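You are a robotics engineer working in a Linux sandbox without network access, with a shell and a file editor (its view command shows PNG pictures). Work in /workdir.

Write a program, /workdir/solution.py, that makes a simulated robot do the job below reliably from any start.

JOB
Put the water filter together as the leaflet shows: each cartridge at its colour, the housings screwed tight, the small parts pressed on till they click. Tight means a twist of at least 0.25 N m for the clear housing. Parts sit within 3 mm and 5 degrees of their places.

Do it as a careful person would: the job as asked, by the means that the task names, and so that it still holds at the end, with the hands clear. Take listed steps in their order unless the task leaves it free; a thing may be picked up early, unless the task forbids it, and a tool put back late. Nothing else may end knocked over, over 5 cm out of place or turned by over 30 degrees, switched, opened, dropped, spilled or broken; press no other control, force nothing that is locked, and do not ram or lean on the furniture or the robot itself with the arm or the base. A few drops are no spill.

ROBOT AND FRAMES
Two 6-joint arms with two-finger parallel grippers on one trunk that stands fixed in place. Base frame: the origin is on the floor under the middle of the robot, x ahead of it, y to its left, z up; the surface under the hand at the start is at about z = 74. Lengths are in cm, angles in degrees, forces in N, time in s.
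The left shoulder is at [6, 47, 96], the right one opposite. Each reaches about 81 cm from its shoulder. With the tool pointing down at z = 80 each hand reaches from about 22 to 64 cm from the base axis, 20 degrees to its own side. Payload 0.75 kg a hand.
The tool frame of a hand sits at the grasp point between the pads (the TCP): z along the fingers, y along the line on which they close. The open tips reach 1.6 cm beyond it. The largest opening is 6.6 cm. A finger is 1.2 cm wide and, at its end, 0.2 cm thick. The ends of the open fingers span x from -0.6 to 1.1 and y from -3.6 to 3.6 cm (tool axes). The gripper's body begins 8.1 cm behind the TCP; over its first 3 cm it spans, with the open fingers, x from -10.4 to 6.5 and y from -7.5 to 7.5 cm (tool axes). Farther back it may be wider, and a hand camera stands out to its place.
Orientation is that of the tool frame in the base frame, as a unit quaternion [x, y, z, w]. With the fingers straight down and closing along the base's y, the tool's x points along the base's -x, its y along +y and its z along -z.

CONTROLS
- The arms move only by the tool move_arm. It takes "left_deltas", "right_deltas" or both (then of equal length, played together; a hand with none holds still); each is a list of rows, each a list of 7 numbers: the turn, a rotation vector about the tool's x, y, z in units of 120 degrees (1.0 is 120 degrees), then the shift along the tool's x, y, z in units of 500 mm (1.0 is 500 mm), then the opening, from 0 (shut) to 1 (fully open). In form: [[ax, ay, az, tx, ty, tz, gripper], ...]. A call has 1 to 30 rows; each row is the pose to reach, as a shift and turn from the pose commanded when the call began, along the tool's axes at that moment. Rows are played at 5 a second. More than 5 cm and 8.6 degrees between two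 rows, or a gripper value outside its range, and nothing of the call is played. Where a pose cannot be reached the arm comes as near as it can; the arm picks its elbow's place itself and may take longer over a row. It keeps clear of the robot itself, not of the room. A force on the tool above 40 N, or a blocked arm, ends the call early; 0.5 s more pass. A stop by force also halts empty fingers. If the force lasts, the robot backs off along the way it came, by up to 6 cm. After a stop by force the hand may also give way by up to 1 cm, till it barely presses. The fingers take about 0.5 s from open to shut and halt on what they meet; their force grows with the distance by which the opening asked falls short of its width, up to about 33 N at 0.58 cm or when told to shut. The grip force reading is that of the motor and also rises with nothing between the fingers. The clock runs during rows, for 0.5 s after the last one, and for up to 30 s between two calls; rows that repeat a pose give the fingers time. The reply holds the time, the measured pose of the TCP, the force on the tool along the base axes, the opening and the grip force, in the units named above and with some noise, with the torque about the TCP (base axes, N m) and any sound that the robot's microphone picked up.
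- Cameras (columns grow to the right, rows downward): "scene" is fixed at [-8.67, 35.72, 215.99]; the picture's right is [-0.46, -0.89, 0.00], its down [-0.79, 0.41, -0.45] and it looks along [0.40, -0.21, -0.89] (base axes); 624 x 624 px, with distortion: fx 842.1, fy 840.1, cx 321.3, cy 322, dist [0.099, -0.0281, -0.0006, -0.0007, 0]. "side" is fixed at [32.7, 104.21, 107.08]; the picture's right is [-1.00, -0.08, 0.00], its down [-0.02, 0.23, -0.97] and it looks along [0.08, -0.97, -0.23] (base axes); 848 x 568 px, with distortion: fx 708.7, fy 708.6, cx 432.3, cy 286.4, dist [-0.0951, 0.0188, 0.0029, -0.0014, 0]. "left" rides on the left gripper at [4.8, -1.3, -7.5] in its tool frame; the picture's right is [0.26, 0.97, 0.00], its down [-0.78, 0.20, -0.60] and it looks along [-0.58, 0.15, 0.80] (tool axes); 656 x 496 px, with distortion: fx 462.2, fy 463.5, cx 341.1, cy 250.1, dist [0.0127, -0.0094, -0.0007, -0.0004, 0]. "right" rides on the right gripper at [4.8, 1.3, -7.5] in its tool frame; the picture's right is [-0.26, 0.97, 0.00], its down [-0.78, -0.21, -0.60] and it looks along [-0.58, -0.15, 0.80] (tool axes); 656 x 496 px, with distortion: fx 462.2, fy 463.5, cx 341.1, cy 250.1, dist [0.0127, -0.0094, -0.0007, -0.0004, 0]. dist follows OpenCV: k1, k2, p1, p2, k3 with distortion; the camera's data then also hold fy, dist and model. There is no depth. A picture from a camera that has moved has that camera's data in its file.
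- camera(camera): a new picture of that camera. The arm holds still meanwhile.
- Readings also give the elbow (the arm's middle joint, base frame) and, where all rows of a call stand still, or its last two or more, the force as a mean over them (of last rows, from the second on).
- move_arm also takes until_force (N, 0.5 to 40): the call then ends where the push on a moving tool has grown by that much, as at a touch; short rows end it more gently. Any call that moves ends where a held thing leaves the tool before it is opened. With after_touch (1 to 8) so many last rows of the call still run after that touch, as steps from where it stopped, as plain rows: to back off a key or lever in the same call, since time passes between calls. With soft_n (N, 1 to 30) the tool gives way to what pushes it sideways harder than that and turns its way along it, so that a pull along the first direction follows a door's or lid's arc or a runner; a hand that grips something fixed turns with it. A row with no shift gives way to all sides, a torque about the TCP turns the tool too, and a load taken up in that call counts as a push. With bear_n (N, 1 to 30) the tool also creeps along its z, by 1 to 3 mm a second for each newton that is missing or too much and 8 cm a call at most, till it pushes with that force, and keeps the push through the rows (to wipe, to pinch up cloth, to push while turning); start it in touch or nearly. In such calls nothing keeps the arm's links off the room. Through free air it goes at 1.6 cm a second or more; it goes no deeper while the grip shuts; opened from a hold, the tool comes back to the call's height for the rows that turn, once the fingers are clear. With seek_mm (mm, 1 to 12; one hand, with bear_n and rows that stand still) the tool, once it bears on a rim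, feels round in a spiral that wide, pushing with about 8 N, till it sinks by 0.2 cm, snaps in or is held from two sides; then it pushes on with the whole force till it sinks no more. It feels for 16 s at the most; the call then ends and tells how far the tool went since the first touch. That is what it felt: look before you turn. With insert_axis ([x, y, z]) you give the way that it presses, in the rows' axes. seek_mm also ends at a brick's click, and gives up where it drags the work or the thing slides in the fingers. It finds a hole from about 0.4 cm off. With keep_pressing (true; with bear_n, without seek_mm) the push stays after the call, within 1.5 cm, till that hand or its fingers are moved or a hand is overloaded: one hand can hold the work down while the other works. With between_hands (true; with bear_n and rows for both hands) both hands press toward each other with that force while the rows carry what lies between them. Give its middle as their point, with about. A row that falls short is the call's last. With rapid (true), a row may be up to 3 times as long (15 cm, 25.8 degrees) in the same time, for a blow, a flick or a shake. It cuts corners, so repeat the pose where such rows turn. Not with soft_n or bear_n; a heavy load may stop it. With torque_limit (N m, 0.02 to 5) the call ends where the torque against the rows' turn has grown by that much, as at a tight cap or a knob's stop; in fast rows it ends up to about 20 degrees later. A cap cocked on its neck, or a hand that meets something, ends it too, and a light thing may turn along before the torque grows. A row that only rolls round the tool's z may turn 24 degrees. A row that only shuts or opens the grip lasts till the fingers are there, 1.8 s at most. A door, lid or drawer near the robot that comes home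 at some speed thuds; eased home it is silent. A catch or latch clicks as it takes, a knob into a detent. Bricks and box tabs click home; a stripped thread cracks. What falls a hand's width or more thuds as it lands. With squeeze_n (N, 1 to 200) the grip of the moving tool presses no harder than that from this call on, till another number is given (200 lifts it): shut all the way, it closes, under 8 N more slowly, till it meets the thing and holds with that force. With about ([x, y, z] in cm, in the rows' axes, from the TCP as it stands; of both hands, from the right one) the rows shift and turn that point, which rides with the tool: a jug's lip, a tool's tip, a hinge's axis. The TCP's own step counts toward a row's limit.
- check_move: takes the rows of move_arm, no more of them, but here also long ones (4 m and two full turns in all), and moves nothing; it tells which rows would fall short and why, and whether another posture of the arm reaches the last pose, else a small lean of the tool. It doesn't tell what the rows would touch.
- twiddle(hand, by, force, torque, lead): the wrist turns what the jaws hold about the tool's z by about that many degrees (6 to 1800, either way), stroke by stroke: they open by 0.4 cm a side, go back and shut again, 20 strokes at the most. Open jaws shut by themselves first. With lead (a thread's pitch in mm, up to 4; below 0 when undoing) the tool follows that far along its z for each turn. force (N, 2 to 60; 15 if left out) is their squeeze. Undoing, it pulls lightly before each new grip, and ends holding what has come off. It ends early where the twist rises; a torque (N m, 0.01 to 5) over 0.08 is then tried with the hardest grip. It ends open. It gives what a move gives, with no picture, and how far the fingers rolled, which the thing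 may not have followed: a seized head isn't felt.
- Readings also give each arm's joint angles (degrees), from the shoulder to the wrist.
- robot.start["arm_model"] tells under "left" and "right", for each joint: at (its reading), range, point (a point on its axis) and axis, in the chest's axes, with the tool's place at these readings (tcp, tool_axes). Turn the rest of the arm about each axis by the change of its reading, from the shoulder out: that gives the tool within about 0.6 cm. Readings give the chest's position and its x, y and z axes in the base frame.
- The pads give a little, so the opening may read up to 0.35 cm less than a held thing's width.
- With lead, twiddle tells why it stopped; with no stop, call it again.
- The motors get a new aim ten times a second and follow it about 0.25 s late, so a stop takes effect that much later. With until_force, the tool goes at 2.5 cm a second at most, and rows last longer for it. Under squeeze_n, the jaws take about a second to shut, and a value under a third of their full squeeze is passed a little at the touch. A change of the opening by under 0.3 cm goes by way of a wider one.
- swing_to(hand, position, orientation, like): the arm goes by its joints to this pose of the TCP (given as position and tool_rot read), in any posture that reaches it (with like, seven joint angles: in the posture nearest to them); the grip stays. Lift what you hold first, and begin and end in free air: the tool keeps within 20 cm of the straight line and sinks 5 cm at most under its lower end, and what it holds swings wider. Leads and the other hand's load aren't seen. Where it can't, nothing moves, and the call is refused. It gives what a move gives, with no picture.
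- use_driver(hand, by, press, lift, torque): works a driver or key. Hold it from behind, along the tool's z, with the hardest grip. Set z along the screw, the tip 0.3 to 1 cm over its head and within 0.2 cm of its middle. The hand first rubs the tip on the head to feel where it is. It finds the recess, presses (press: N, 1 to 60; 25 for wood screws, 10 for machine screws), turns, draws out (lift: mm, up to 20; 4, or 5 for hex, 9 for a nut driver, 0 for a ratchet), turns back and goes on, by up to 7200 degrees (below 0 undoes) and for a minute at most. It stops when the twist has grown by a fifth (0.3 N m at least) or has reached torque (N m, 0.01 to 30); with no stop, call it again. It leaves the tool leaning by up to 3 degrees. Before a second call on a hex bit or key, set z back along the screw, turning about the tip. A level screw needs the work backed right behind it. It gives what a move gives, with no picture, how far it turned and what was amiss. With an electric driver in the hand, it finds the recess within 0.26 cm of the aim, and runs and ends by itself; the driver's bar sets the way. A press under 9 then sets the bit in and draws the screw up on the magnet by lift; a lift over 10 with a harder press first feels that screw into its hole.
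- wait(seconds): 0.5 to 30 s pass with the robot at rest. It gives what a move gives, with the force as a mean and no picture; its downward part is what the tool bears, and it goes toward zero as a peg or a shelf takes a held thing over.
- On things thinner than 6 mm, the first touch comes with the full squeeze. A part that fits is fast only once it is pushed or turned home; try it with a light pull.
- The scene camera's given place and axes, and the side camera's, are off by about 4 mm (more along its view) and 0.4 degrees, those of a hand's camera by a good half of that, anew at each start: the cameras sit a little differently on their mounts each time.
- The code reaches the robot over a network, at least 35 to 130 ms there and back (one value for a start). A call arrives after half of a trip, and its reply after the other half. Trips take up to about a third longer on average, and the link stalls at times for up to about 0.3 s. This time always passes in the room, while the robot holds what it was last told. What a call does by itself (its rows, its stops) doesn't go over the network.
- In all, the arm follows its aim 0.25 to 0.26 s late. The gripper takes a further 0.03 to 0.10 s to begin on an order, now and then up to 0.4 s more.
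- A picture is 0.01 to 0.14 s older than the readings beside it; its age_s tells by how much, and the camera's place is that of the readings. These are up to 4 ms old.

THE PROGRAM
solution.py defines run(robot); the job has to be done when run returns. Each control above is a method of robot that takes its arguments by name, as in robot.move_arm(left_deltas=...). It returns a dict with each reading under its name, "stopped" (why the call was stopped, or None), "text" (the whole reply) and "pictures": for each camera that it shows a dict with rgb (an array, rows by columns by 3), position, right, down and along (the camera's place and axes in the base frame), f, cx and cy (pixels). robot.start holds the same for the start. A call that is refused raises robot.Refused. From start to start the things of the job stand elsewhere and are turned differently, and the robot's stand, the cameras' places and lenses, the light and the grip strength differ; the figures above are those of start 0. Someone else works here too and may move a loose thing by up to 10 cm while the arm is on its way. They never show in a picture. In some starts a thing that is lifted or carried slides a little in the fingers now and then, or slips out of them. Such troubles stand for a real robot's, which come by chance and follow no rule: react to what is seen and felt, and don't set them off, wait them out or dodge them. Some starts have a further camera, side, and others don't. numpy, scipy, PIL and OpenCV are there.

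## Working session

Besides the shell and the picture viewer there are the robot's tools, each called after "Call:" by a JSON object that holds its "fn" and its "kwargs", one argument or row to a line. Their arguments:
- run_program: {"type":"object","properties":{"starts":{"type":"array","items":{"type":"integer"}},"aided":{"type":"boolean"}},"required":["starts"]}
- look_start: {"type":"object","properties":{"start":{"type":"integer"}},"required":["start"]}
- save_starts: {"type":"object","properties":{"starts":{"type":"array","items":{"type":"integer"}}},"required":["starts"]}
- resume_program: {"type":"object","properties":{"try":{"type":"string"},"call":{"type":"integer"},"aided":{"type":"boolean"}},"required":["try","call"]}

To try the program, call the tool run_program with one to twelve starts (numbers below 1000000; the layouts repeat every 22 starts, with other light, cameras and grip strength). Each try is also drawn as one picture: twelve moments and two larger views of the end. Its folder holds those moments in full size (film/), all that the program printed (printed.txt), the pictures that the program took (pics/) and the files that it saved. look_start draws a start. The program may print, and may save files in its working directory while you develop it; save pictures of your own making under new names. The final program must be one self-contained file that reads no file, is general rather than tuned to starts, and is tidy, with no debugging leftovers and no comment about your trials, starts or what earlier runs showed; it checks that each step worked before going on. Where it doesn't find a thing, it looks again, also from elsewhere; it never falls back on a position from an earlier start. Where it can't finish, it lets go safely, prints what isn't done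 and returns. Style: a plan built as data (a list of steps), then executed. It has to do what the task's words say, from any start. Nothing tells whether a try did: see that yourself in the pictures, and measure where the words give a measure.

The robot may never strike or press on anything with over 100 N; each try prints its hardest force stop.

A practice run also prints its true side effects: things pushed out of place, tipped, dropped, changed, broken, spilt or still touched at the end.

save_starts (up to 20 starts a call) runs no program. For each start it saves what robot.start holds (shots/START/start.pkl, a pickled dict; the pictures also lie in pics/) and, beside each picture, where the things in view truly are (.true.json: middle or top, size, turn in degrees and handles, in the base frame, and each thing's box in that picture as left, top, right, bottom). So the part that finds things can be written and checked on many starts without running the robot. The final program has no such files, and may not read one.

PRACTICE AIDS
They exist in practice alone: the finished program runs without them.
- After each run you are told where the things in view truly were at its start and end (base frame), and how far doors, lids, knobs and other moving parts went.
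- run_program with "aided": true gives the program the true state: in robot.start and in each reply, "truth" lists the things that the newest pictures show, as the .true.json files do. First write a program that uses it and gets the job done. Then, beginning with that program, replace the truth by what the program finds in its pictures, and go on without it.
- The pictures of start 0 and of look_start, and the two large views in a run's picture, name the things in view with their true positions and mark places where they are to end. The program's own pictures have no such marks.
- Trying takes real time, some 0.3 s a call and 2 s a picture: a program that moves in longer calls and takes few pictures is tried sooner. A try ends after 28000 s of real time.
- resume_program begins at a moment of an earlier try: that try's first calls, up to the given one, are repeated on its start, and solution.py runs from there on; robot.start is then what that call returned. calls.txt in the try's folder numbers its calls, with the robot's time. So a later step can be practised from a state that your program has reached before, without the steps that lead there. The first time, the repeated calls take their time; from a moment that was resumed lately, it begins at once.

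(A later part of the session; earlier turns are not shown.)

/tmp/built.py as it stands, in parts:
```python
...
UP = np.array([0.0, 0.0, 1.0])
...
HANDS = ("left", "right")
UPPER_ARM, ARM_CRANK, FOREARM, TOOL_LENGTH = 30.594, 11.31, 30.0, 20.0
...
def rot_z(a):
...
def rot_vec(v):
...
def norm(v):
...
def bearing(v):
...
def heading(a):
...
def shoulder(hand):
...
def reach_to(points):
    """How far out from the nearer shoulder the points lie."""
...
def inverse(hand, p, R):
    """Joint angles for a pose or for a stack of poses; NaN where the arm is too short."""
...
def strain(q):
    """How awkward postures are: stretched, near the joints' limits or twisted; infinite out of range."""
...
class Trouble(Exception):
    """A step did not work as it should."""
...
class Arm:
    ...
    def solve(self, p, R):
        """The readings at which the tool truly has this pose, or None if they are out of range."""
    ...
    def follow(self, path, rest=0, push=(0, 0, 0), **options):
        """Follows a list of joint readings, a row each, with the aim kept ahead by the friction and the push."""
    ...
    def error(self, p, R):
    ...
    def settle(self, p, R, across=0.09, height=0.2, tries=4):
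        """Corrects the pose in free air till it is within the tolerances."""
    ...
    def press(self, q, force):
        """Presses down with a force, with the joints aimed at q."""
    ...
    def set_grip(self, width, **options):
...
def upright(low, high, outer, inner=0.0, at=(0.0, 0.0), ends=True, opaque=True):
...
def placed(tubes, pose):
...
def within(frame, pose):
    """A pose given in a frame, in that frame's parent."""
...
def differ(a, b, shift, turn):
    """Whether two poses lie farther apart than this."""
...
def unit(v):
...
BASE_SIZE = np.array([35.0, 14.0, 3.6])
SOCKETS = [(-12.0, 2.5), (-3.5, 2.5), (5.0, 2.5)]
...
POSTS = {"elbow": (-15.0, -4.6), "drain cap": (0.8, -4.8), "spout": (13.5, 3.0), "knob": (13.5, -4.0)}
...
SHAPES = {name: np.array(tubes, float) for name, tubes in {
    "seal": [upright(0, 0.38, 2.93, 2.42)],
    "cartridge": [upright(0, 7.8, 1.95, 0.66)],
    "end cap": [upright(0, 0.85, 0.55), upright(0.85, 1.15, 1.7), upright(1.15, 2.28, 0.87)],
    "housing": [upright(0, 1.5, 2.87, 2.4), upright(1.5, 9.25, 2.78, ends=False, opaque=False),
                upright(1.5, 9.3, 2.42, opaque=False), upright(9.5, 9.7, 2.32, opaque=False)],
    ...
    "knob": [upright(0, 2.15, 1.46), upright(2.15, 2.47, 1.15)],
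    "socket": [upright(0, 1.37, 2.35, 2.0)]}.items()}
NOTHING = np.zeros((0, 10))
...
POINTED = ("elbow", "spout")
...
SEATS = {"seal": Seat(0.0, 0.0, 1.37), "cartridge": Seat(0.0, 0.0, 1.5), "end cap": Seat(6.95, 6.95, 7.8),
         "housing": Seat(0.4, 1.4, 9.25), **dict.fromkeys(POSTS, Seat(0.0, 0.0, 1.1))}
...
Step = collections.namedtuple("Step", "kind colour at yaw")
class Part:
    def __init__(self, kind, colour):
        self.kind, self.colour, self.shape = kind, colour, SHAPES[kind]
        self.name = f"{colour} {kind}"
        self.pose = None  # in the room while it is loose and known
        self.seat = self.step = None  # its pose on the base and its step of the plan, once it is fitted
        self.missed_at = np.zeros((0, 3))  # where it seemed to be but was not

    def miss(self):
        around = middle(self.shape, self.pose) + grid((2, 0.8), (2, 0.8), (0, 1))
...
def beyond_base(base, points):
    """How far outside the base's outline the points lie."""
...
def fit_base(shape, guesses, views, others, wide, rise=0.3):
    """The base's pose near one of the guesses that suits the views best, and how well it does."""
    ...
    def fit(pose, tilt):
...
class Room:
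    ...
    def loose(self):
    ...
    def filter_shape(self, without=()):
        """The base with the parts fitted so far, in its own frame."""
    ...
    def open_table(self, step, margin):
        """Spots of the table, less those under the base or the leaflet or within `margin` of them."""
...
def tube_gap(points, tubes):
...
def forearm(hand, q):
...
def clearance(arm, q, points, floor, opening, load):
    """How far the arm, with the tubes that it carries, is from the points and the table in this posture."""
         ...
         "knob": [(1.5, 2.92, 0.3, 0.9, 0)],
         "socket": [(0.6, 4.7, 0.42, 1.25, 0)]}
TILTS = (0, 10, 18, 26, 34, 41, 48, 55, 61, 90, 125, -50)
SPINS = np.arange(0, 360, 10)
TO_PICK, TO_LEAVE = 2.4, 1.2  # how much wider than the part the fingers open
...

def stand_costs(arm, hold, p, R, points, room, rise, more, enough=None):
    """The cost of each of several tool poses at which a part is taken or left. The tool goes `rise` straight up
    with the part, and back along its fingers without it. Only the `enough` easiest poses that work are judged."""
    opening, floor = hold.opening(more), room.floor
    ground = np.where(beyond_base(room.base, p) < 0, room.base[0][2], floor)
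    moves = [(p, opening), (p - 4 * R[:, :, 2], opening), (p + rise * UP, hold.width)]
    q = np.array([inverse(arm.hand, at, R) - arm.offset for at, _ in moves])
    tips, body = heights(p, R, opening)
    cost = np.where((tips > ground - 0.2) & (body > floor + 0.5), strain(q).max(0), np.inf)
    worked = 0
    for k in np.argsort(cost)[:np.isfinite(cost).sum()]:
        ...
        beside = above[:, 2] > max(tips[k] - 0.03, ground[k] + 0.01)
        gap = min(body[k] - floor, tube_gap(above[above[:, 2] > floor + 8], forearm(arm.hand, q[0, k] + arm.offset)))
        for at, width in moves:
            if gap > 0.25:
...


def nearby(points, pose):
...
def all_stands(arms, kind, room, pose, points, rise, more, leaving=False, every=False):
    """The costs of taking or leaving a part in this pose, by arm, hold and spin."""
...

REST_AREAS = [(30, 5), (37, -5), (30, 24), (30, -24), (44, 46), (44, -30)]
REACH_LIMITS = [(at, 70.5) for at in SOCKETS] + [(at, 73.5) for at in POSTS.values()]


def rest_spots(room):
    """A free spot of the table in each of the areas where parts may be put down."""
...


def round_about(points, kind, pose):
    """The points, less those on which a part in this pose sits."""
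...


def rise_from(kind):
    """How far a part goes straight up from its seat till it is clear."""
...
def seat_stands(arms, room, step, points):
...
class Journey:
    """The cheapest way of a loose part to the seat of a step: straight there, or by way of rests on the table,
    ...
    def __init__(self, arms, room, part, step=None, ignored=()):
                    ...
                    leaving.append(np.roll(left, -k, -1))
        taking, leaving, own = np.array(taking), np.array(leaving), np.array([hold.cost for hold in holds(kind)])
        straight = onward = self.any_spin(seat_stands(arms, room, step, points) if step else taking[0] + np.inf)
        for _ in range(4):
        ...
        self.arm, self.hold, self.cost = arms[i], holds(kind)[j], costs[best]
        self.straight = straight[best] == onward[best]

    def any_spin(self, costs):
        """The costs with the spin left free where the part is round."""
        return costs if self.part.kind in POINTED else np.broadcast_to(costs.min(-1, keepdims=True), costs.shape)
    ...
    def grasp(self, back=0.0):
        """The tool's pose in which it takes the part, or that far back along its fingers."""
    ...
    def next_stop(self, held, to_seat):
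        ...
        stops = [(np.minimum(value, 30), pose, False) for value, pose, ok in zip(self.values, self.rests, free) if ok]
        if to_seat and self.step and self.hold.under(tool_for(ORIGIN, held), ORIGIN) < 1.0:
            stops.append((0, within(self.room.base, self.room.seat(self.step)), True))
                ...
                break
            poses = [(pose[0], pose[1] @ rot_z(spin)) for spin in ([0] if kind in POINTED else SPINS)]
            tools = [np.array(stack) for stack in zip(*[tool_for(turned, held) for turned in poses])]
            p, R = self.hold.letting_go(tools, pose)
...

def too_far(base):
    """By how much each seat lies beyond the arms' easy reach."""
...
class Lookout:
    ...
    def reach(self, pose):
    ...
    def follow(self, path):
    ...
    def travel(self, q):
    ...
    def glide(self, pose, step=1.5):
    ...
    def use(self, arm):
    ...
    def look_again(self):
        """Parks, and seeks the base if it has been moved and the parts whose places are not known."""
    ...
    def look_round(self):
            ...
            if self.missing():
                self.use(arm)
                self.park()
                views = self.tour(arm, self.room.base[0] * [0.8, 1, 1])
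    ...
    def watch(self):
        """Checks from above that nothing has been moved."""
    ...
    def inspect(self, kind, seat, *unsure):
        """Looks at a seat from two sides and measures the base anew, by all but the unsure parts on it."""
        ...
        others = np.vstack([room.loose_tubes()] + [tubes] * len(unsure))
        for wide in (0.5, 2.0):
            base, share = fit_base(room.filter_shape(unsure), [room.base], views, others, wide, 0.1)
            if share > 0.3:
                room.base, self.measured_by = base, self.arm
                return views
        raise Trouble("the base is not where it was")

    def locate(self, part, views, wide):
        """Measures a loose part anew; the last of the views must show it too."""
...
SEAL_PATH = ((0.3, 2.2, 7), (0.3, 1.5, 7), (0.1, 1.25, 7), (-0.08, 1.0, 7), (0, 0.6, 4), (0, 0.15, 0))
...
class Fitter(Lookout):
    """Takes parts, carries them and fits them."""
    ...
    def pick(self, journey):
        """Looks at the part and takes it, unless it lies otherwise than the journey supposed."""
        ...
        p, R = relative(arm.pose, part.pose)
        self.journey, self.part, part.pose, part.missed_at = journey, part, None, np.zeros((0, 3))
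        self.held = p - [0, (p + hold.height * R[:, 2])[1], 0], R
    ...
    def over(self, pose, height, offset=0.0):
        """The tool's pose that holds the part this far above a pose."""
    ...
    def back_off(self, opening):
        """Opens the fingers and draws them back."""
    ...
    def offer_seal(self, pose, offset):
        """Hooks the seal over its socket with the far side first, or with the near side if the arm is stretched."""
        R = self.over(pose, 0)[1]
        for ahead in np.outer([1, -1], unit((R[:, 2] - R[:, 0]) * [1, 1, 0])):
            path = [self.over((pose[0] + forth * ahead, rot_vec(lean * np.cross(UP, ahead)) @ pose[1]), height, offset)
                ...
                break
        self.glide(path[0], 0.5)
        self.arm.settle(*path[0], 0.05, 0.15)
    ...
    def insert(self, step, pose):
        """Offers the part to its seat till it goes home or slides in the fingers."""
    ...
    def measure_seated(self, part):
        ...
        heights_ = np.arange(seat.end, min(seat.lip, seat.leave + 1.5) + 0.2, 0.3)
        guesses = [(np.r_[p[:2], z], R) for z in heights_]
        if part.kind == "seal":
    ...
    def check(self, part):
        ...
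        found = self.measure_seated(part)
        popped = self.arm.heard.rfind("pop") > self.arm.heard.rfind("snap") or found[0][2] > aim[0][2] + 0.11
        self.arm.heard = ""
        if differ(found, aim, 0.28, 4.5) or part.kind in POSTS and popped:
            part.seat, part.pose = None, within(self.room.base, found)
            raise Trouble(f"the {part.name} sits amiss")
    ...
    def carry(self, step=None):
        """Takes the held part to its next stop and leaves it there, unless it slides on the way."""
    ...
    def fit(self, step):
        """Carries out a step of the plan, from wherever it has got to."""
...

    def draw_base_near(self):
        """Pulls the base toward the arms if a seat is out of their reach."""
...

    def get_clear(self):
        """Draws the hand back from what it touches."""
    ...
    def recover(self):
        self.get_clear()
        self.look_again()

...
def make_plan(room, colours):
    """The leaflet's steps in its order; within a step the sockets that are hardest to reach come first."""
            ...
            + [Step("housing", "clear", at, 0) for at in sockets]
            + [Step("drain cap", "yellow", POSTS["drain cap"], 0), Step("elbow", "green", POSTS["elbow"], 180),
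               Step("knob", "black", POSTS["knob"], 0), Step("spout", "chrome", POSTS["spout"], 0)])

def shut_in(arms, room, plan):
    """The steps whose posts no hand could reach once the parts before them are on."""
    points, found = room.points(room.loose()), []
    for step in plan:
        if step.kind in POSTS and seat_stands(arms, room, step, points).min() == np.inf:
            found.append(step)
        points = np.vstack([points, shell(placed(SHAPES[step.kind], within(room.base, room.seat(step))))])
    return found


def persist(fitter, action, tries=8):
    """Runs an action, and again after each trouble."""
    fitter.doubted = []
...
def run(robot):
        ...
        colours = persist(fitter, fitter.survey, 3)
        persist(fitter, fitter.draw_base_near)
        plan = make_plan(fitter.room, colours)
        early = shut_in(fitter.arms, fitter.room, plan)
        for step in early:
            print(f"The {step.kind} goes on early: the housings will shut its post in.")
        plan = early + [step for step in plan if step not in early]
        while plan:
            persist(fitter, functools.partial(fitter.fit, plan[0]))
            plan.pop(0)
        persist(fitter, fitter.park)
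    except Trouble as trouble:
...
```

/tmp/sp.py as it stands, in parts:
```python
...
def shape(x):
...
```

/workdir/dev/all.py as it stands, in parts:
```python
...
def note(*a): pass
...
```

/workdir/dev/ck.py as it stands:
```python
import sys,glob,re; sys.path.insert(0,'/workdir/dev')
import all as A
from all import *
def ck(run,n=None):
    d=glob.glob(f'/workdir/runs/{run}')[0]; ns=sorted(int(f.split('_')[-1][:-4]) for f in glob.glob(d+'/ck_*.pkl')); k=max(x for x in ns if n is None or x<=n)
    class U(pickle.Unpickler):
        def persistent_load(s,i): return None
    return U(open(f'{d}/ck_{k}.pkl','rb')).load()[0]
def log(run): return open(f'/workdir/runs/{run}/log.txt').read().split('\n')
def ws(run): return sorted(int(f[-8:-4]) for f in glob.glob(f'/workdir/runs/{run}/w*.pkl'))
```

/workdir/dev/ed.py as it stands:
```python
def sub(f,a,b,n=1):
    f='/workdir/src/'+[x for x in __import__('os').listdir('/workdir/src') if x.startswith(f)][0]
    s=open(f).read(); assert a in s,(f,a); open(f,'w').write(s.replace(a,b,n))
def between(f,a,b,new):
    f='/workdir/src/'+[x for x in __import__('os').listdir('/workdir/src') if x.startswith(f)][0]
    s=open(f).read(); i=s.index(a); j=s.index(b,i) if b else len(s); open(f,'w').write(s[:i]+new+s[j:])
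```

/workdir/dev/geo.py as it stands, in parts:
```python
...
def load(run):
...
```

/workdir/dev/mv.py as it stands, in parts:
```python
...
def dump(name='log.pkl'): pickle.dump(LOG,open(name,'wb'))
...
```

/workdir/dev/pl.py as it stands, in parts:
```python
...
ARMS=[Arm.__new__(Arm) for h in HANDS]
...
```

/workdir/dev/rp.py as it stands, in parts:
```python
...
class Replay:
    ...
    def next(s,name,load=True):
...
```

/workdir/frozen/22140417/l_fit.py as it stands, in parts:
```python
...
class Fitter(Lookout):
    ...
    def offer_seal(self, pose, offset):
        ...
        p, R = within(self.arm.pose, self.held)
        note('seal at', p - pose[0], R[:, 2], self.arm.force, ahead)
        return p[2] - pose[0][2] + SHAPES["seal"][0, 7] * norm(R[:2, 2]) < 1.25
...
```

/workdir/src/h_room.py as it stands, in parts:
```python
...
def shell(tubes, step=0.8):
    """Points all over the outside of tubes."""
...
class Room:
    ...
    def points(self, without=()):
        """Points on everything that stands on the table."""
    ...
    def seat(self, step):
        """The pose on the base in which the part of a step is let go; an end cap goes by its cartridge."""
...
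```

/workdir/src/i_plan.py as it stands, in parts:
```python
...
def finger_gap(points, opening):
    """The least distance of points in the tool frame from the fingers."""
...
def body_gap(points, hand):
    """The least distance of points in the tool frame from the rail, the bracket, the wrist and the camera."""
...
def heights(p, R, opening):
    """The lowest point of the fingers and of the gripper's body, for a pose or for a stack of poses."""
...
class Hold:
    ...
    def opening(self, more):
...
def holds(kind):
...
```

```bash
cd /workdir; cat > /tmp/fm.py <<'E'
from ck import *
from pl import ARMS
import matplotlib
f=ck('028_start46',44); room=f.room; b0=room.base
plan=make_plan(room,('white','black','orange'))
R0=copy.copy(room); R0.fixed=np.zeros((0,3)); R0.base=ORIGIN; R0.parts=[]
def wrists(step,points):
    pose=R0.seat(step); pts=round_about(points,step.kind,pose); W=[]
    for h in holds(step.kind):
        for p,R,c in zip(pose[0]+h.p@pose[1].T,pose[1]@h.R,h.cost):
            if c<4 and 0<=h.tilt<=55:
                o=h.opening(TO_LEAVE); tips,body=heights(p,R,o); ab=pts[pts[:,2]>min(tips,body-2.5)-.03]; be=ab[:,2]>max(tips-.03,.01)
                g=min(min(2.5*finger_gap(((ab-at)@R)[be],w),body_gap((ab-at)@R,'left')) for at,w in ((p,o),(p-4*R[:,2],o),(p+rise_from(step.kind)*UP,h.width)))
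                if g>.7 and tips>-.2: W.append(np.r_[p-20*R[:,2],h.tilt,bearing(-R[:,2])])
    return np.array(W)
pts=R0.points(); WW={}
for s in plan:
    if s.kind in POSTS: WW[s.kind]=wrists(s,pts); print(s.kind,len(WW[s.kind]))
    pts=np.vstack([pts,shell(placed(SHAPES[s.kind],R0.seat(s)))])
W=WW['drain cap']
for t in sorted(set(W[:,3])): print(t,sorted(set(W[W[:,3]==t,4].round().astype(int).tolist())))
low=room.fixed[room.fixed[:,2]<b0[0][2]]; low=np.unique(low[:,:2].round(0),axis=0)@np.eye(2,3)
def short(b):
    S=np.array([(shoulder(h)-b[0])@b[1] for h in HANDS])
    return max(max(norm(w[:,None,:3]-S).min()-57.5 for w in WW.values()),too_far(b)[:3].max())
for yaw in (30,45,60,75,92,105,120,135):
    print('yaw',yaw)
    for x in range(62,38,-3):
        o=f'{x} '
        for y in range(24,-33,-2):
            b=(np.array([x,y,b0[0][2]]),rot_z(yaw)); o+=' #' if beyond_base(b,low).min()<.3 else ' O' if short(b)<=0 else f' {min(int(short(b)+1),9)}'
        if set(o[3:])-set(' #'): print(o)
pickle.dump(WW,open('/tmp/WW.pkl','wb'))
E
dev/py /tmp/fm.py
```

```text
Traceback (most recent call last):
  File "/tmp/fm.py", line 3, in <module>
    import matplotlib
ModuleNotFoundError: No module named 'matplotlib'
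```

```bash
cd /workdir; sed -i '/import matplotlib/d' /tmp/fm.py; dev/py /tmp/fm.py
```

```text
drain cap 157
elbow 95
knob 165
spout 71
0.0 [-90]
10.0 [-120, -110, -100, -90, -80, -70, -60]
18.0 [-130, -120, -110, -100, -90, -80, -70, -60, -50]
26.0 [-140, -130, -120, -110, -100, -90, -80, -70, -60, -50, -40]
34.0 [-140, -130, -120, -110, -100, -90, -80, -70, -60, -50, -40]
41.0 [-150, -140, -130, -120, -110, -100, -90, -80, -70, -60, -50, -40, -30]
48.0 [-160, -150, -140, -130, -120, -110, -100, -90, -80, -70, -60, -50, -40, -30, -20]
55.0 [-160, -150, -140, -130, -120, -110, -100, -90, -80, -70, -60, -50, -40, -30, -20]
yaw 30
56  # # # # # # # # # # # # # # # # # # # # # # # 8 # # # # #
53  # # # # # # # # # # # # # # 6 # # # # # 5 6 7 6 5 # # # #
50  # # # # # # # # # # # # # 4 3 2 1 1 O 1 3 4 4 3 2 1 # # #
47  # # # # # # # # # # # # # 2 1 O O O O O O 2 1 1 O O O # #
44  # # # # # # # # # # # # # # O O O O O O O O O O O O O O #
41  # # # # # # # # # # # # # # # O O O O O O O O O O O O O #
yaw 45
53  # # # # # # # # # # # # # # # 4 5 # # # # 4 3 3 # # # # #
50  # # # # # # # # # # # # # # O 1 2 4 3 3 2 1 1 O # # # # #
47  # # # # # # # # # # # # # # # O O 1 1 O O O O O O # # # #
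44  # # # # # # # # # # # # # # # # # O O O O O O O O O # # #
41  # # # # # # # # # # # # # # # # # O O O O O O O O O O O #
yaw 60
56  # # # # # # # # # # # 3 # # # # # 3 # # # # # # # # # # #
53  # # # # # # # # # # # # # # O O O 1 2 3 5 # # # # # # # #
50  # # # # # # # # # # # # # # # # O O O 1 2 4 2 # # # # # #
47  # # # # # # # # # # # # # # # # # O O O O 1 O # # # # # #
44  # # # # # # # # # # # # # # # # # O O O O O O # # # # # #
41  # # # # # # # # # # # # # # # # # O O O O O O O O O # # #
yaw 75
59  # # # # # # # # # # # # 9 # # # # # 5 # # # # # # # # # #
56  # # # # # # # # # # # # # 6 5 4 3 3 2 2 # # # # # # # # #
53  # # # # # # # # # # # # # # # # # O O O # # # # # # # # #
50  # # # # # # # # # # # # # # # # # O O O # # # # # # # # #
47  # # # # # # # # # # # # # # # # # O O O O O O # # # # # #
44  # # # # # # # # # # # # # # # # # O O O O O O # # # # # #
41  # # # # # # # # # # # # # # # # O O O O O O O # # # # # #
yaw 92
59  # 8 7 7 7 8 8 9 9 9 9 9 9 9 9 9 9 9 9 9 # # # # # # # # #
56  # # # # # # # # # # # # # # # # # 8 7 7 6 # # # # # # # #
53  # # # # # # # # # # # # # # # # # 5 5 4 3 # # # # # # # #
50  # # # # # # # # # # # # # # # # # 2 2 1 O # # # # # # # #
47  # # # # # # # # # # # # # # # # # O O O O # # # # # # # #
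44  # # # # # # # # # # # # # # # # # O O O O O O O # # # # #
41  # # # # # # # # # # # # # # # # # O O O O O O O # # # # #
yaw 105
62  # # # # # # # # # # # # # # # # # 9 9 9 # # # # # # # # #
59  # # # # # # 8 # # # # # # # # # 9 9 9 9 # # # # # # # # #
56  # # # # # # # # # # # # # # # # # 9 9 7 # # # # # # # # #
53  # # # # # # # # # # # # # # # # # 7 6 5 # # # # # # # # #
50  # # # # # # # # # # # # # # # # # 5 4 3 1 # # # # # # # #
47  # # # # # # # # # # # # # # # # # 3 1 O O # # # # # # # #
44  # # # # # # # # # # # # # # # # # O O O O # # # # # # # #
41  # # # # # # # # # # # # # # O O O O O O O O # # # # # # #
yaw 120
62  # # # # # # # # # # # # # # # # # 9 9 9 # # # # # # # # #
59  # # # # # # # # # # # # # # # # 9 8 9 9 # # # # # # # # #
56  # # # # # # # # # # # # # # # # # 6 7 8 # # # # # # # # #
53  # # # # # # # # # # # # # # # # # 4 5 5 # # # # # # # # #
50  # # # # # # # # # # # # # # # # # 1 2 3 # # # # # # # # #
47  # # # # # # # # # # # # # # # # O O O O O # # # # # # # #
44  # # # # # # # # # # # # # O O O O O O O O O # # # # # # #
41  # # # # # # # # # # # O O O O O O O O O O O # # # # # # #
yaw 135
62  # # # # # # # # # # # # # # # # # # 9 9 9 9 # # # # # # #
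59  # # # # # # # # # # # # # # # # # 9 9 9 9 # # # # # # # #
56  # # # # # # # # # # # # # # # # # 9 9 9 9 # # # # # # # #
53  # # # # # # # # # # # # # # # # 9 9 9 9 8 # # # # # # # #
50  # # # # # # # # # # # # # # # 8 7 7 6 6 5 # # # # # # # #
47  # # # # # # # # # # # # # 6 5 5 4 4 3 3 3 # # # # # # # #
44  # # # # # # # # # # # # 4 3 3 2 1 1 O O O # # # # # # # #
41  # # # # # # # # # # O O 1 1 O O O O O O O O # # # # # # #
```

```bash
cd /workdir; python - <<'E'
import sys; sys.path.insert(0,'dev')
from ed import *
# --- posts as handles
sub('f_','''    "socket": [upright(0, 1.37, 2.35, 2.0)]}''','''    "post": [upright(0, 1.1, 0.45)]}''')
sub('i_','''"socket": [(0.6, 4.7, 0.42, 1.25, 0)]}''','''"post": [(0.55, 0.9, 0.42, 1.25, 0)]}''')
sub('f_','''it seemed to be but was not
''','''it seemed to be but was not
        self.snags = 0.0  # added costs of the arms and holds with which there was trouble
''')
sub('i_','''def stand_costs(arm, hold, p, R, points, room, rise, more, enough=None):
    """The cost of each of several tool poses at which a part is taken or left. The tool goes `rise` straight up
    with the part, and back along its fingers without it. Only the `enough` easiest poses that work are judged."""
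''','''def stand_costs(arm, hold, p, R, points, room, rise, more, enough=None, anywhere=False):
    """The cost of each of several tool poses at which a part is taken or left. The tool goes `rise` straight up
    with the part, and back along its fingers without it. Only the `enough` easiest poses that work are judged.
    With `anywhere`, the arm's reach is left out of account."""
''')
sub('i_','''strain(q).max(0), np.inf)''','''0.0 if anywhere else strain(q).max(0), np.inf)''')
sub('i_','''        gap = min(body[k] - floor, tube_gap(above[above[:, 2] > floor + 8], forearm(arm.hand, q[0, k] + arm.offset)))
''','''        link = NOTHING if anywhere else forearm(arm.hand, q[0, k] + arm.offset)
        gap = min(body[k] - floor, tube_gap(above[above[:, 2] > floor + 8], link))
''')
sub('j_','''REACH_LIMITS = [(at, 70.5) for at in SOCKETS] + [(at, 73.5) for at in POSTS.values()]
''','')
between('j_','def rest_spots(','def round_about','''def free_spots(room, step):
    """The spots of the table where a part may be put down, and how far they are from the nearest thing."""
    spots = room.open_table(step, 4.0)
    gap = cKDTree(room.points()[:, :2]).query(spots[:, :2])[0]
    free = (spots[:, 0] > 26) & (np.abs(spots[:, 1]) < 52) & (reach_to(spots) < 70) & (gap > 4.5)
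    return spots[free], gap[free]


def rest_spots(room):
    """A free spot of the table in each of the areas where parts may be put down."""
    spots, gap = free_spots(room, 1.5)
    worth = [np.minimum(gap, 10) - 0.3 * norm(spots[:, :2] - area) for area in REST_AREAS]
    return spots[np.unique(np.argmax(worth, 1))]


''')
sub('j_','''        taking, leaving, own = np.array(taking), np.array(leaving), np.array([hold.cost for hold in holds(kind)])
''','''        taking, leaving = np.array(taking), np.array(leaving)
        own = np.array([hold.cost for hold in holds(kind)]) + part.snags
''')
sub('j_','''        self.straight = straight[best] == onward[best]
''','''        self.straight = straight[best] == onward[best]
        self.snag = np.zeros((*costs.shape[:2], 1))
        self.snag[i, j] = 2.0
''')
sub('j_','''        if to_seat and self.step and''','''        stops += [(LAST_RESORT + max(8 - gap, 0), (spot, np.eye(3)), False)
                  for spot, gap in zip(*free_spots(self.room, 4.0))]
        if to_seat and self.step and''')
sub('j_','''            poses = [(pose[0], pose[1] @ rot_z(spin)) for spin in ([0] if kind in POINTED else SPINS)]
''','''            spins = [0] if kind in POINTED and value < LAST_RESORT else SPINS
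            poses = [(pose[0], pose[1] @ rot_z(spin)) for spin in spins]
''')
sub('j_','''(44, 46), (44, -30)]
''','''(44, 46), (44, -30)]
LAST_RESORT = 45.0  # the cost of putting a part down on any free spot
''')
between('j_','def too_far(',None,'''# ---------------------------------------------------------------- moving the base
# Here spots and directions on the table are complex numbers. A need is a set of spots in the base's frame,
# each with a limit: one of them has to lie within its limit of a shoulder.

ALL_SEATS = [(np.array([complex(*at)]), np.array([limit]))
             for spots, limit in ((SOCKETS, 70.5), (POSTS.values(), 73.5)) for at in spots]
PULL_WAYS = np.arange(0, 360, 20)


def flat(p):
    return p[..., 0] + 1j * p[..., 1]


def wrist_need(arms, room, step):
    """The spots over which a wrist can be while its hand fits the part of a step."""
    pose, wrists = within(room.base, room.seat(step)), [np.full((1, 3), 500.0)]
    points = round_about(nearby(room.points(room.loose()), pose), step.kind, pose)
    for hold in holds(step.kind):
        if 0 <= hold.tilt < 60:
            p, R = pose[0] + hold.p @ pose[1].T, pose[1] @ hold.R
            costs = stand_costs(arms[0], hold, p, R, points, room, rise_from(step.kind), TO_LEAVE, anywhere=True)
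            wrists.append((p - TOOL_LENGTH * R[:, :, 2])[costs + hold.cost < 7])
    wrists = np.vstack(wrists)
    return (flat((wrists - room.base[0]) @ room.base[1]),
            np.sqrt(np.maximum(57.0 ** 2 - (wrists[:, 2] - shoulder("left")[2]) ** 2, 0)))


def too_far(needs, centre, facing):
    """By how much the needs are missed, for a pose or for many poses of the base."""
    shoulders = [np.asarray((flat(shoulder(hand)) - centre) / facing)[..., None] for hand in HANDS]
    misses = [np.min([(np.abs(spots - at) - limits).min(-1) for at in shoulders], 0) for spots, limits in needs]
    return np.sqrt((np.maximum(misses, 0) ** 2).sum(0))


def dragged(centre, facing, at, shift):
    """The base's pose once a point of it is drawn a little way over the table."""
    lever = facing * at
    turn = (shift * np.conj(lever)).imag / (13 ** 2 + np.abs(lever) ** 2)
    return centre + shift - 1j * turn * lever, facing * np.exp(1j * turn)


class Pull:
    """The first of a few pulls on bare posts that slide the base, clear of what is fixed, to meet the needs."""

    def __init__(self, arms, room, needs):
        start, points = (flat(room.base[0]), flat(room.base[1][:, 0])), room.points(room.loose())
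        posts = [at for at in POSTS.values() if not any(part.seat and part.step.at == at for part in room.parts)]
        poses = [(room.base[0] + room.base[1] @ [*at, 0], np.eye(3)) for at in posts]
        slip = 10 * np.maximum(np.abs(np.cos(np.radians(PULL_WAYS[:, None] - SPINS))) - 0.55, 0)
        grips = np.array([all_stands(arms, "post", room, pose, round_about(points, "post", pose), 0, TO_PICK,
                                     every=True) for pose in poses]) + [hold.cost for hold in holds("post")]
        grips = (grips[:, None] + slip[:, None, None]).reshape(-1, *grips.shape[1:])
        handles = np.repeat([complex(*at) for at in posts], len(PULL_WAYS))
        ways = np.tile(np.exp(1j * np.radians(PULL_WAYS)), len(posts))
        low = room.fixed[(room.fixed[:, 2] < room.base[0][2]) & (beyond_base(room.base, room.fixed) < 24)]
        self.missed, first = self.search(needs, start, handles, ways, grips.min((1, 2, 3)), np.unique(flat(low).round()))
        choice, self.length = divmod(first, 10) if first >= 0 else (0, 0)
        i, j, spin = np.unravel_index(grips[choice].argmin(), grips.shape[1:])
        self.arm, self.hold, self.post = arms[i], holds("post")[j], posts[choice // len(PULL_WAYS)]
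        self.way = heading(PULL_WAYS[choice % len(PULL_WAYS)])
        self.bases = [room.base]  # the base's poses, cm by cm
        for _ in range(self.length):
            start = dragged(*start, handles[choice], ways[choice])
            self.bases.append((np.array([start[0].real, start[0].imag, room.base[0][2]]),
                               rot_z(np.angle(start[1], deg=True))))
        self.grasp = hold_pose = self.hold.p[spin], self.hold.R[spin]

    def tool(self, base, back=0.0):
        p, R = self.grasp
        return base[0] + base[1] @ [*self.post, 0] + p - back * R[:, 2], R

    @staticmethod
    def search(needs, start, handles, ways, costs, low):
        """A beam search: what the best run of pulls leaves missed, and its first pull as 10 * choice + length."""
        def gap(centre, facing):
            local = (low - centre[..., None]) / facing[..., None]
            return np.maximum(np.abs(local.real) - BASE_SIZE[0] / 2, np.abs(local.imag) - BASE_SIZE[1] / 2).min(-1)

        centre, facing, spent, first = np.array(start[:1]), np.array(start[1:]), np.zeros(1), np.full(1, -1)
        least, best = min(gap(centre, facing)[0] - 0.05, 0.6), (too_far(needs, *start), too_far(needs, *start), -1)
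        for _ in range(5):
            pose, cost, found = (centre[:, None], facing[:, None]), spent[:, None] + 0.15 + 0.06 * costs, []
            for length in range(1, 7):
                pose = dragged(*pose, handles, ways)
                cost = np.where(gap(*pose) > least, cost + 0.02, np.inf)
                code = np.where(first[:, None] < 0, 10 * np.arange(len(ways)) + length, first[:, None])
                found.append((*pose, cost, code, too_far(needs, *pose)))
            centre, facing, spent, first, missed = (np.ravel(column) for column in zip(*found))
            order = np.argsort(missed + spent)
            cells = np.c_[centre.real / 1.5, centre.imag / 1.5, np.angle(facing, deg=True) / 3][order].round()
            keep = order[np.sort(np.unique(cells, axis=0, return_index=True)[1])[:30]]
            best = min(best, (missed[keep[0]] + spent[keep[0]], missed[keep[0]], first[keep[0]]))
            centre, facing, spent, first = centre[keep], facing[keep], spent[keep], first[keep]
        return best[1:]
'''.replace('self.grasp = hold_pose = ','self.grasp = '))
between('l_','    def draw_base_near(','    def get_clear','''    def draw_base_near(self, step):
        """Slides the base over the table if the first step finds a seat out of easy reach, or a later one its post."""
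        room = self.room
        bare = not any(part.seat for part in room.parts)
        for pulls in range(20):
            if self.part:
                self.carry()
                continue
            if bare:
                needs = ALL_SEATS
                if too_far(needs, flat(room.base[0]), flat(room.base[1][:, 0])) < (0.8 if pulls else 1.8):
                    return
            elif step.kind not in POSTS or seat_stands(self.arms, room, step, room.points(room.loose())).min() < 9:
                return
            else:
                needs = [wrist_need(self.arms, room, step)]
            pull = Pull(self.arms, room, needs)
            note('too far', too_far(needs, flat(room.base[0]), flat(room.base[1][:, 0])), pull.missed, pull.arm.hand, pull.post, pull.hold.tilt, pull.length * pull.way)
            if not pull.length:
                return
            blocking = [part for part in room.loose() if self.blocks(part, pull)]
            if blocking:
                self.pick(Journey(self.arms, room, blocking[0]))
            else:
                self.draw_base(pull)

    def draw_base(self, pull):
        arm, room, post = pull.arm, self.room, (np.r_[pull.post, 0], np.eye(3))
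        self.use(arm)
        if self.measured_by is not arm:
            self.inspect("post", post)
        arm.set_grip(pull.hold.opening(TO_PICK))
        self.travel(self.reach(pull.tool(room.base, 4)))
        self.watch()
        p, R = pull.tool(room.base)
        self.glide((p + 0.4 * UP, R), 0.7)
        arm.settle(p + 0.4 * UP, R, 0.1, 0.2, 2)
        arm.press(self.reach((p, R)), 2)
        arm.set_grip(0, squeeze_n=200)
        done = 0
        for lead in np.arange(0.3, pull.length + 4, 0.6):
            if arm.opening < 0.4 or done > pull.length - 0.3:
                break
            arm.follow([self.reach((p + lead * pull.way, R))], 1, min(5 + 5 * lead, 12) * pull.way - 3 * UP)
            done = (arm.pose[0] - p) @ pull.way
            note('pull', lead, *arm.error(p + done * pull.way, R), done, arm.force, arm.opening)
        room.base, self.measured_by = pull.bases[int(np.clip(round(done), 0, pull.length))], None
        self.back_off(pull.hold.opening(TO_PICK))
        self.inspect("post", post)

    def blocks(self, part, pull):
        """Whether a loose part is in the way of a pull on the base."""
        points = shell(placed(part.shape, part.pose))
        gaps = [beyond_base(base, points).min() for base in pull.bases]
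        postures = [pull.arm.solve(*pull.tool(base, back)) for base in pull.bases for back in (0, 4)]
        return min(gaps[1:]) < min(1.5, gaps[0]) or any(
            clearance(pull.arm, q, points, 0, 3.5, NOTHING) < 1 for q in postures if q is not None)

''')
sub('l_','''        self.get_clear()
        self.look_again()''','''        if self.journey:
            self.journey.part.snags = self.journey.part.snags + self.journey.snag
        self.get_clear()
        self.look_again()''')
sub('l_','''        self.use(arm)
        if journey.straight and''','''        self.journey = journey
        self.use(arm)
        if journey.straight and''')
sub('l_','''self.journey, self.part, part.pose, part.missed_at = journey, part, None''','''self.part, part.pose, part.missed_at = part, None''')
# --- seal path
between('l_','        R = self.over(pose, 0)[1]\n','        self.glide(path[0], 0.5)','''        def hooking(side):
            R = self.over(pose, 0)[1]
            ahead = rot_z(side) @ unit((R[:, 2] - R[:, 0]) * [1, 1, 0])
            path = [self.over((pose[0] + forth * ahead, rot_vec(lean * np.cross(UP, ahead)) @ pose[1]), height, offset)
                    for forth, height, lean in SEAL_PATH]
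            q = np.array([inverse(self.arm.hand, *tool) for tool in path]) - self.arm.offset
            return strain(q).max() + 4 * (side != 0) + 2 * abs(np.sin(np.radians(side))), side, path

        _, side, path = min(map(hooking, range(0, 360, 30)))
''')
sub('l_','''"""Hooks the seal over its socket with the far side first, or with the near side if the arm is stretched."""''','''"""Hooks the seal over its socket with the far side first, or with another side if that strains the arm."""''')
sub('l_',"self.arm.force, ahead)","self.arm.force, side)")
# --- checks
sub('l_','''        popped = self.arm.heard.rfind("pop") > self.arm.heard.rfind("snap") or found[0][2] > aim[0][2] + 0.11
        self.arm.heard = ""
        if differ(found, aim, 0.28, 4.5) or part.kind in POSTS and popped:
''','''        heard = self.journey.arm.heard
        if differ(found, aim, 0.28, 4.0) or part.kind in POSTS and heard.rfind("snap") <= heard.rfind("pop"):
''')
sub('l_','''for z in heights_]''','''for z in (heights_[:1] if part.kind in POSTS else heights_)]''')
sub('l_','''            if differ(found, (np.r_[part.step.at, height], found[1]), 0.3, 1) or found[1][2, 2] < 0.997 \\
                    or seat.leave - 0.12 < height > before - 0.12:
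''','''            askew = norm(found[0][:2] - part.step.at) > 0.5 or found[1][2, 2] < 0.995
            if askew or height > max(seat.leave, before) - 0.12:
''')
sub('k_','''        for wide in (0.5, 2.0):
            base, share = fit_base(room.filter_shape(unsure), [room.base], views, others, wide, 0.1)
            note('base', base[0] - room.base[0], bearing(base[1][:, 0]) - bearing(room.base[1][:, 0]), share)
            if share > 0.3:
                room.base, self.measured_by = base, self.arm
                return views
        raise Trouble("the base is not where it was")
''','''        base, share = room.base, 0.0
        for wide in (0.5, 2.0, 4.0):
            if share < (0.5 if wide < 4 else 0.4):
                base, share = max((base, share), fit_base(room.filter_shape(unsure), [room.base], views, others,
                                                          wide, 0.1), key=lambda fit: fit[1])
        note('base', base[0] - room.base[0], bearing(base[1][:, 0]) - bearing(room.base[1][:, 0]), share)
        if share < 0.34:
            raise Trouble("the base is not where it was")
        room.base, self.measured_by = base, self.arm
        return views
''')
between('m_','def shut_in(','def persist','''def shut_in(arms, room, plan):
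    """The steps whose posts no hand could reach once the parts before them are on, wherever the base were slid."""
    room, found = copy.deepcopy(room), []
    for step in plan:
        if step.kind in POSTS and seat_stands(arms, room, step, room.points(room.loose())).min() == np.inf:
            found += [step] * bool(Pull(arms, room, [wrist_need(arms, room, step)]).missed > 2)
        part = next(part for part in room.parts if (part.kind, part.colour) == step[:2] and not part.seat)
        part.pose, part.step, part.seat = None, step, (np.r_[step.at, SEATS[step.kind].end], rot_z(step.yaw))
    return found


''')
sub('m_','''[Step("drain cap", "yellow", POSTS["drain cap"], 0), Step("elbow", "green", POSTS["elbow"], 180),''','''[Step("elbow", "green", POSTS["elbow"], 180), Step("drain cap", "yellow", POSTS["drain cap"], 0),''')
sub('m_','''        persist(fitter, fitter.draw_base_near)
        plan = make_plan(fitter.room, colours)
''','''        plan = make_plan(fitter.room, colours)
        persist(fitter, functools.partial(fitter.draw_base_near, plan[0]))
''')
sub('m_','''        while plan:
''','''        while plan:
            if plan[0].kind in POSTS:
                persist(fitter, functools.partial(fitter.draw_base_near, plan[0]))
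''')
E
python dev/build.py /tmp/built.py
cat > /tmp/pu.py <<'E'
from ck import *
from pl import ARMS
def show(room,needs,step=None):
    for k in range(8):
        t0=time.time(); n=needs() if callable(needs) else needs
        c=step and seat_stands(ARMS,room,step,room.points(room.loose())).min(); tf=too_far(n,flat(room.base[0]),flat(room.base[1][:,0]))
        if (c<9 if step else tf<(.8 if k else 1.8)): print('   done',c,tf); return
        p=Pull(ARMS,room,n); print('  ',c,round(tf,1),'->',round(p.missed,1),p.arm.hand,p.post,p.hold.tilt,'az',round(bearing(p.grasp[1][:,1])-90),p.length*p.way,p.bases[-1][0],round(bearing(p.bases[-1][1][:,0])),[q.name for q in room.loose() if p.length and Fitter.blocks(None,q,p)],f'{time.time()-t0:.1f}s')
        if not p.length: return
        room.base=p.bases[-1]
for name in sys.argv[1:]:
    room=ck(name,44).room if '_' in name else pickle.load(open(f'/workdir/keep/room_{name}.pkl','rb'))
    for p in room.parts: p.snags=0.; p.step=None; p.shape=SHAPES[p.kind]
    print(name); show(room,ALL_SEATS); plan=make_plan(room,('white','black','orange')); print('  early',shut_in(ARMS,room,plan))
    for step in plan:
        if step.kind in POSTS: print('  ',step.kind,end=''); show(room,lambda:[wrist_need(ARMS,room,step)],step)
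        part=next(p for p in room.parts if (p.kind,p.colour)==step[:2] and not p.seat); part.pose,part.step,part.seat=None,step,(np.r_[step.at,SEATS[step.kind].end],rot_z(step.yaw))
E
dev/py /tmp/pu.py 028_start46 028_start53 11
```

```text
unused: set()
unused methods: []
long 1558         self.missed, first = self.search(needs, start, handl
2216 lines -> /tmp/built.py
028_start46
   done None 0.0
  early [Step(kind='drain cap', colour='yellow', at=(0.8, -4.8), yaw=0)]
   elbow   done 0.5126007494017478 0.777836932897138
   drain cap   inf 12.7 -> 2.3 left (13.5, 3.0) 26 az -20 [-1.04  5.91  0.  ] [59.1  14.55 77.67] 91 [] 1.0s
   inf 8.6 -> 1.7 left (13.5, 3.0) 26 az -20 [0.52 2.95 0.  ] [59.01 17.36 77.67] 89 [] 1.3s
   inf 7.1 -> 2.3 left (13.5, -4.0) 10 az 10 [-0.87  4.92  0.  ] [59.27 21.97 77.67] 94 [] 1.3s
   inf 3.5 -> 0.0 left (13.5, -4.0) 26 az -90 [-3.  0.  0.] [57.83 21.67 77.67] 100 [] 1.3s
   done 3.462941640449841 0.0
   knob   done 0.009927096214469366 0.0
   spout   done 5.017760056089956e-35 0.0
028_start53
   None 6.8 -> 0.1 right (0.8, -4.8) 34 az -20 [-4.6  -3.86  0.  ] [ 59.98 -15.55  77.1 ] -85 ['blue end cap', 'black knob'] 0.5s
   done None 0.11162987610902064
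  early []
   elbow   done 7.998932363248456e-05 0.0
   drain cap   done 0.00026002386903037784 0.0
   knob   done 4.47127840213651e-35 0.0
   spout   done 0.00016967595965655918 0.0
11
   None 2.4 -> 0.0 left (0.8, -4.8) 26 az -20 [-0.52  2.95  0.  ] [64.88 19.03 77.73] -98 ['orange cartridge', 'black cartridge', 'yellow drain cap'] 0.4s
   done None 0.0
  early []
   elbow   done 0.00011500074559252497 0.0
   drain cap   done 4.58363093545285e-06 0.0
   knob   done 2.9305883350405946e-05 0.0
   spout   done 0.24829004851324643 0.0
```

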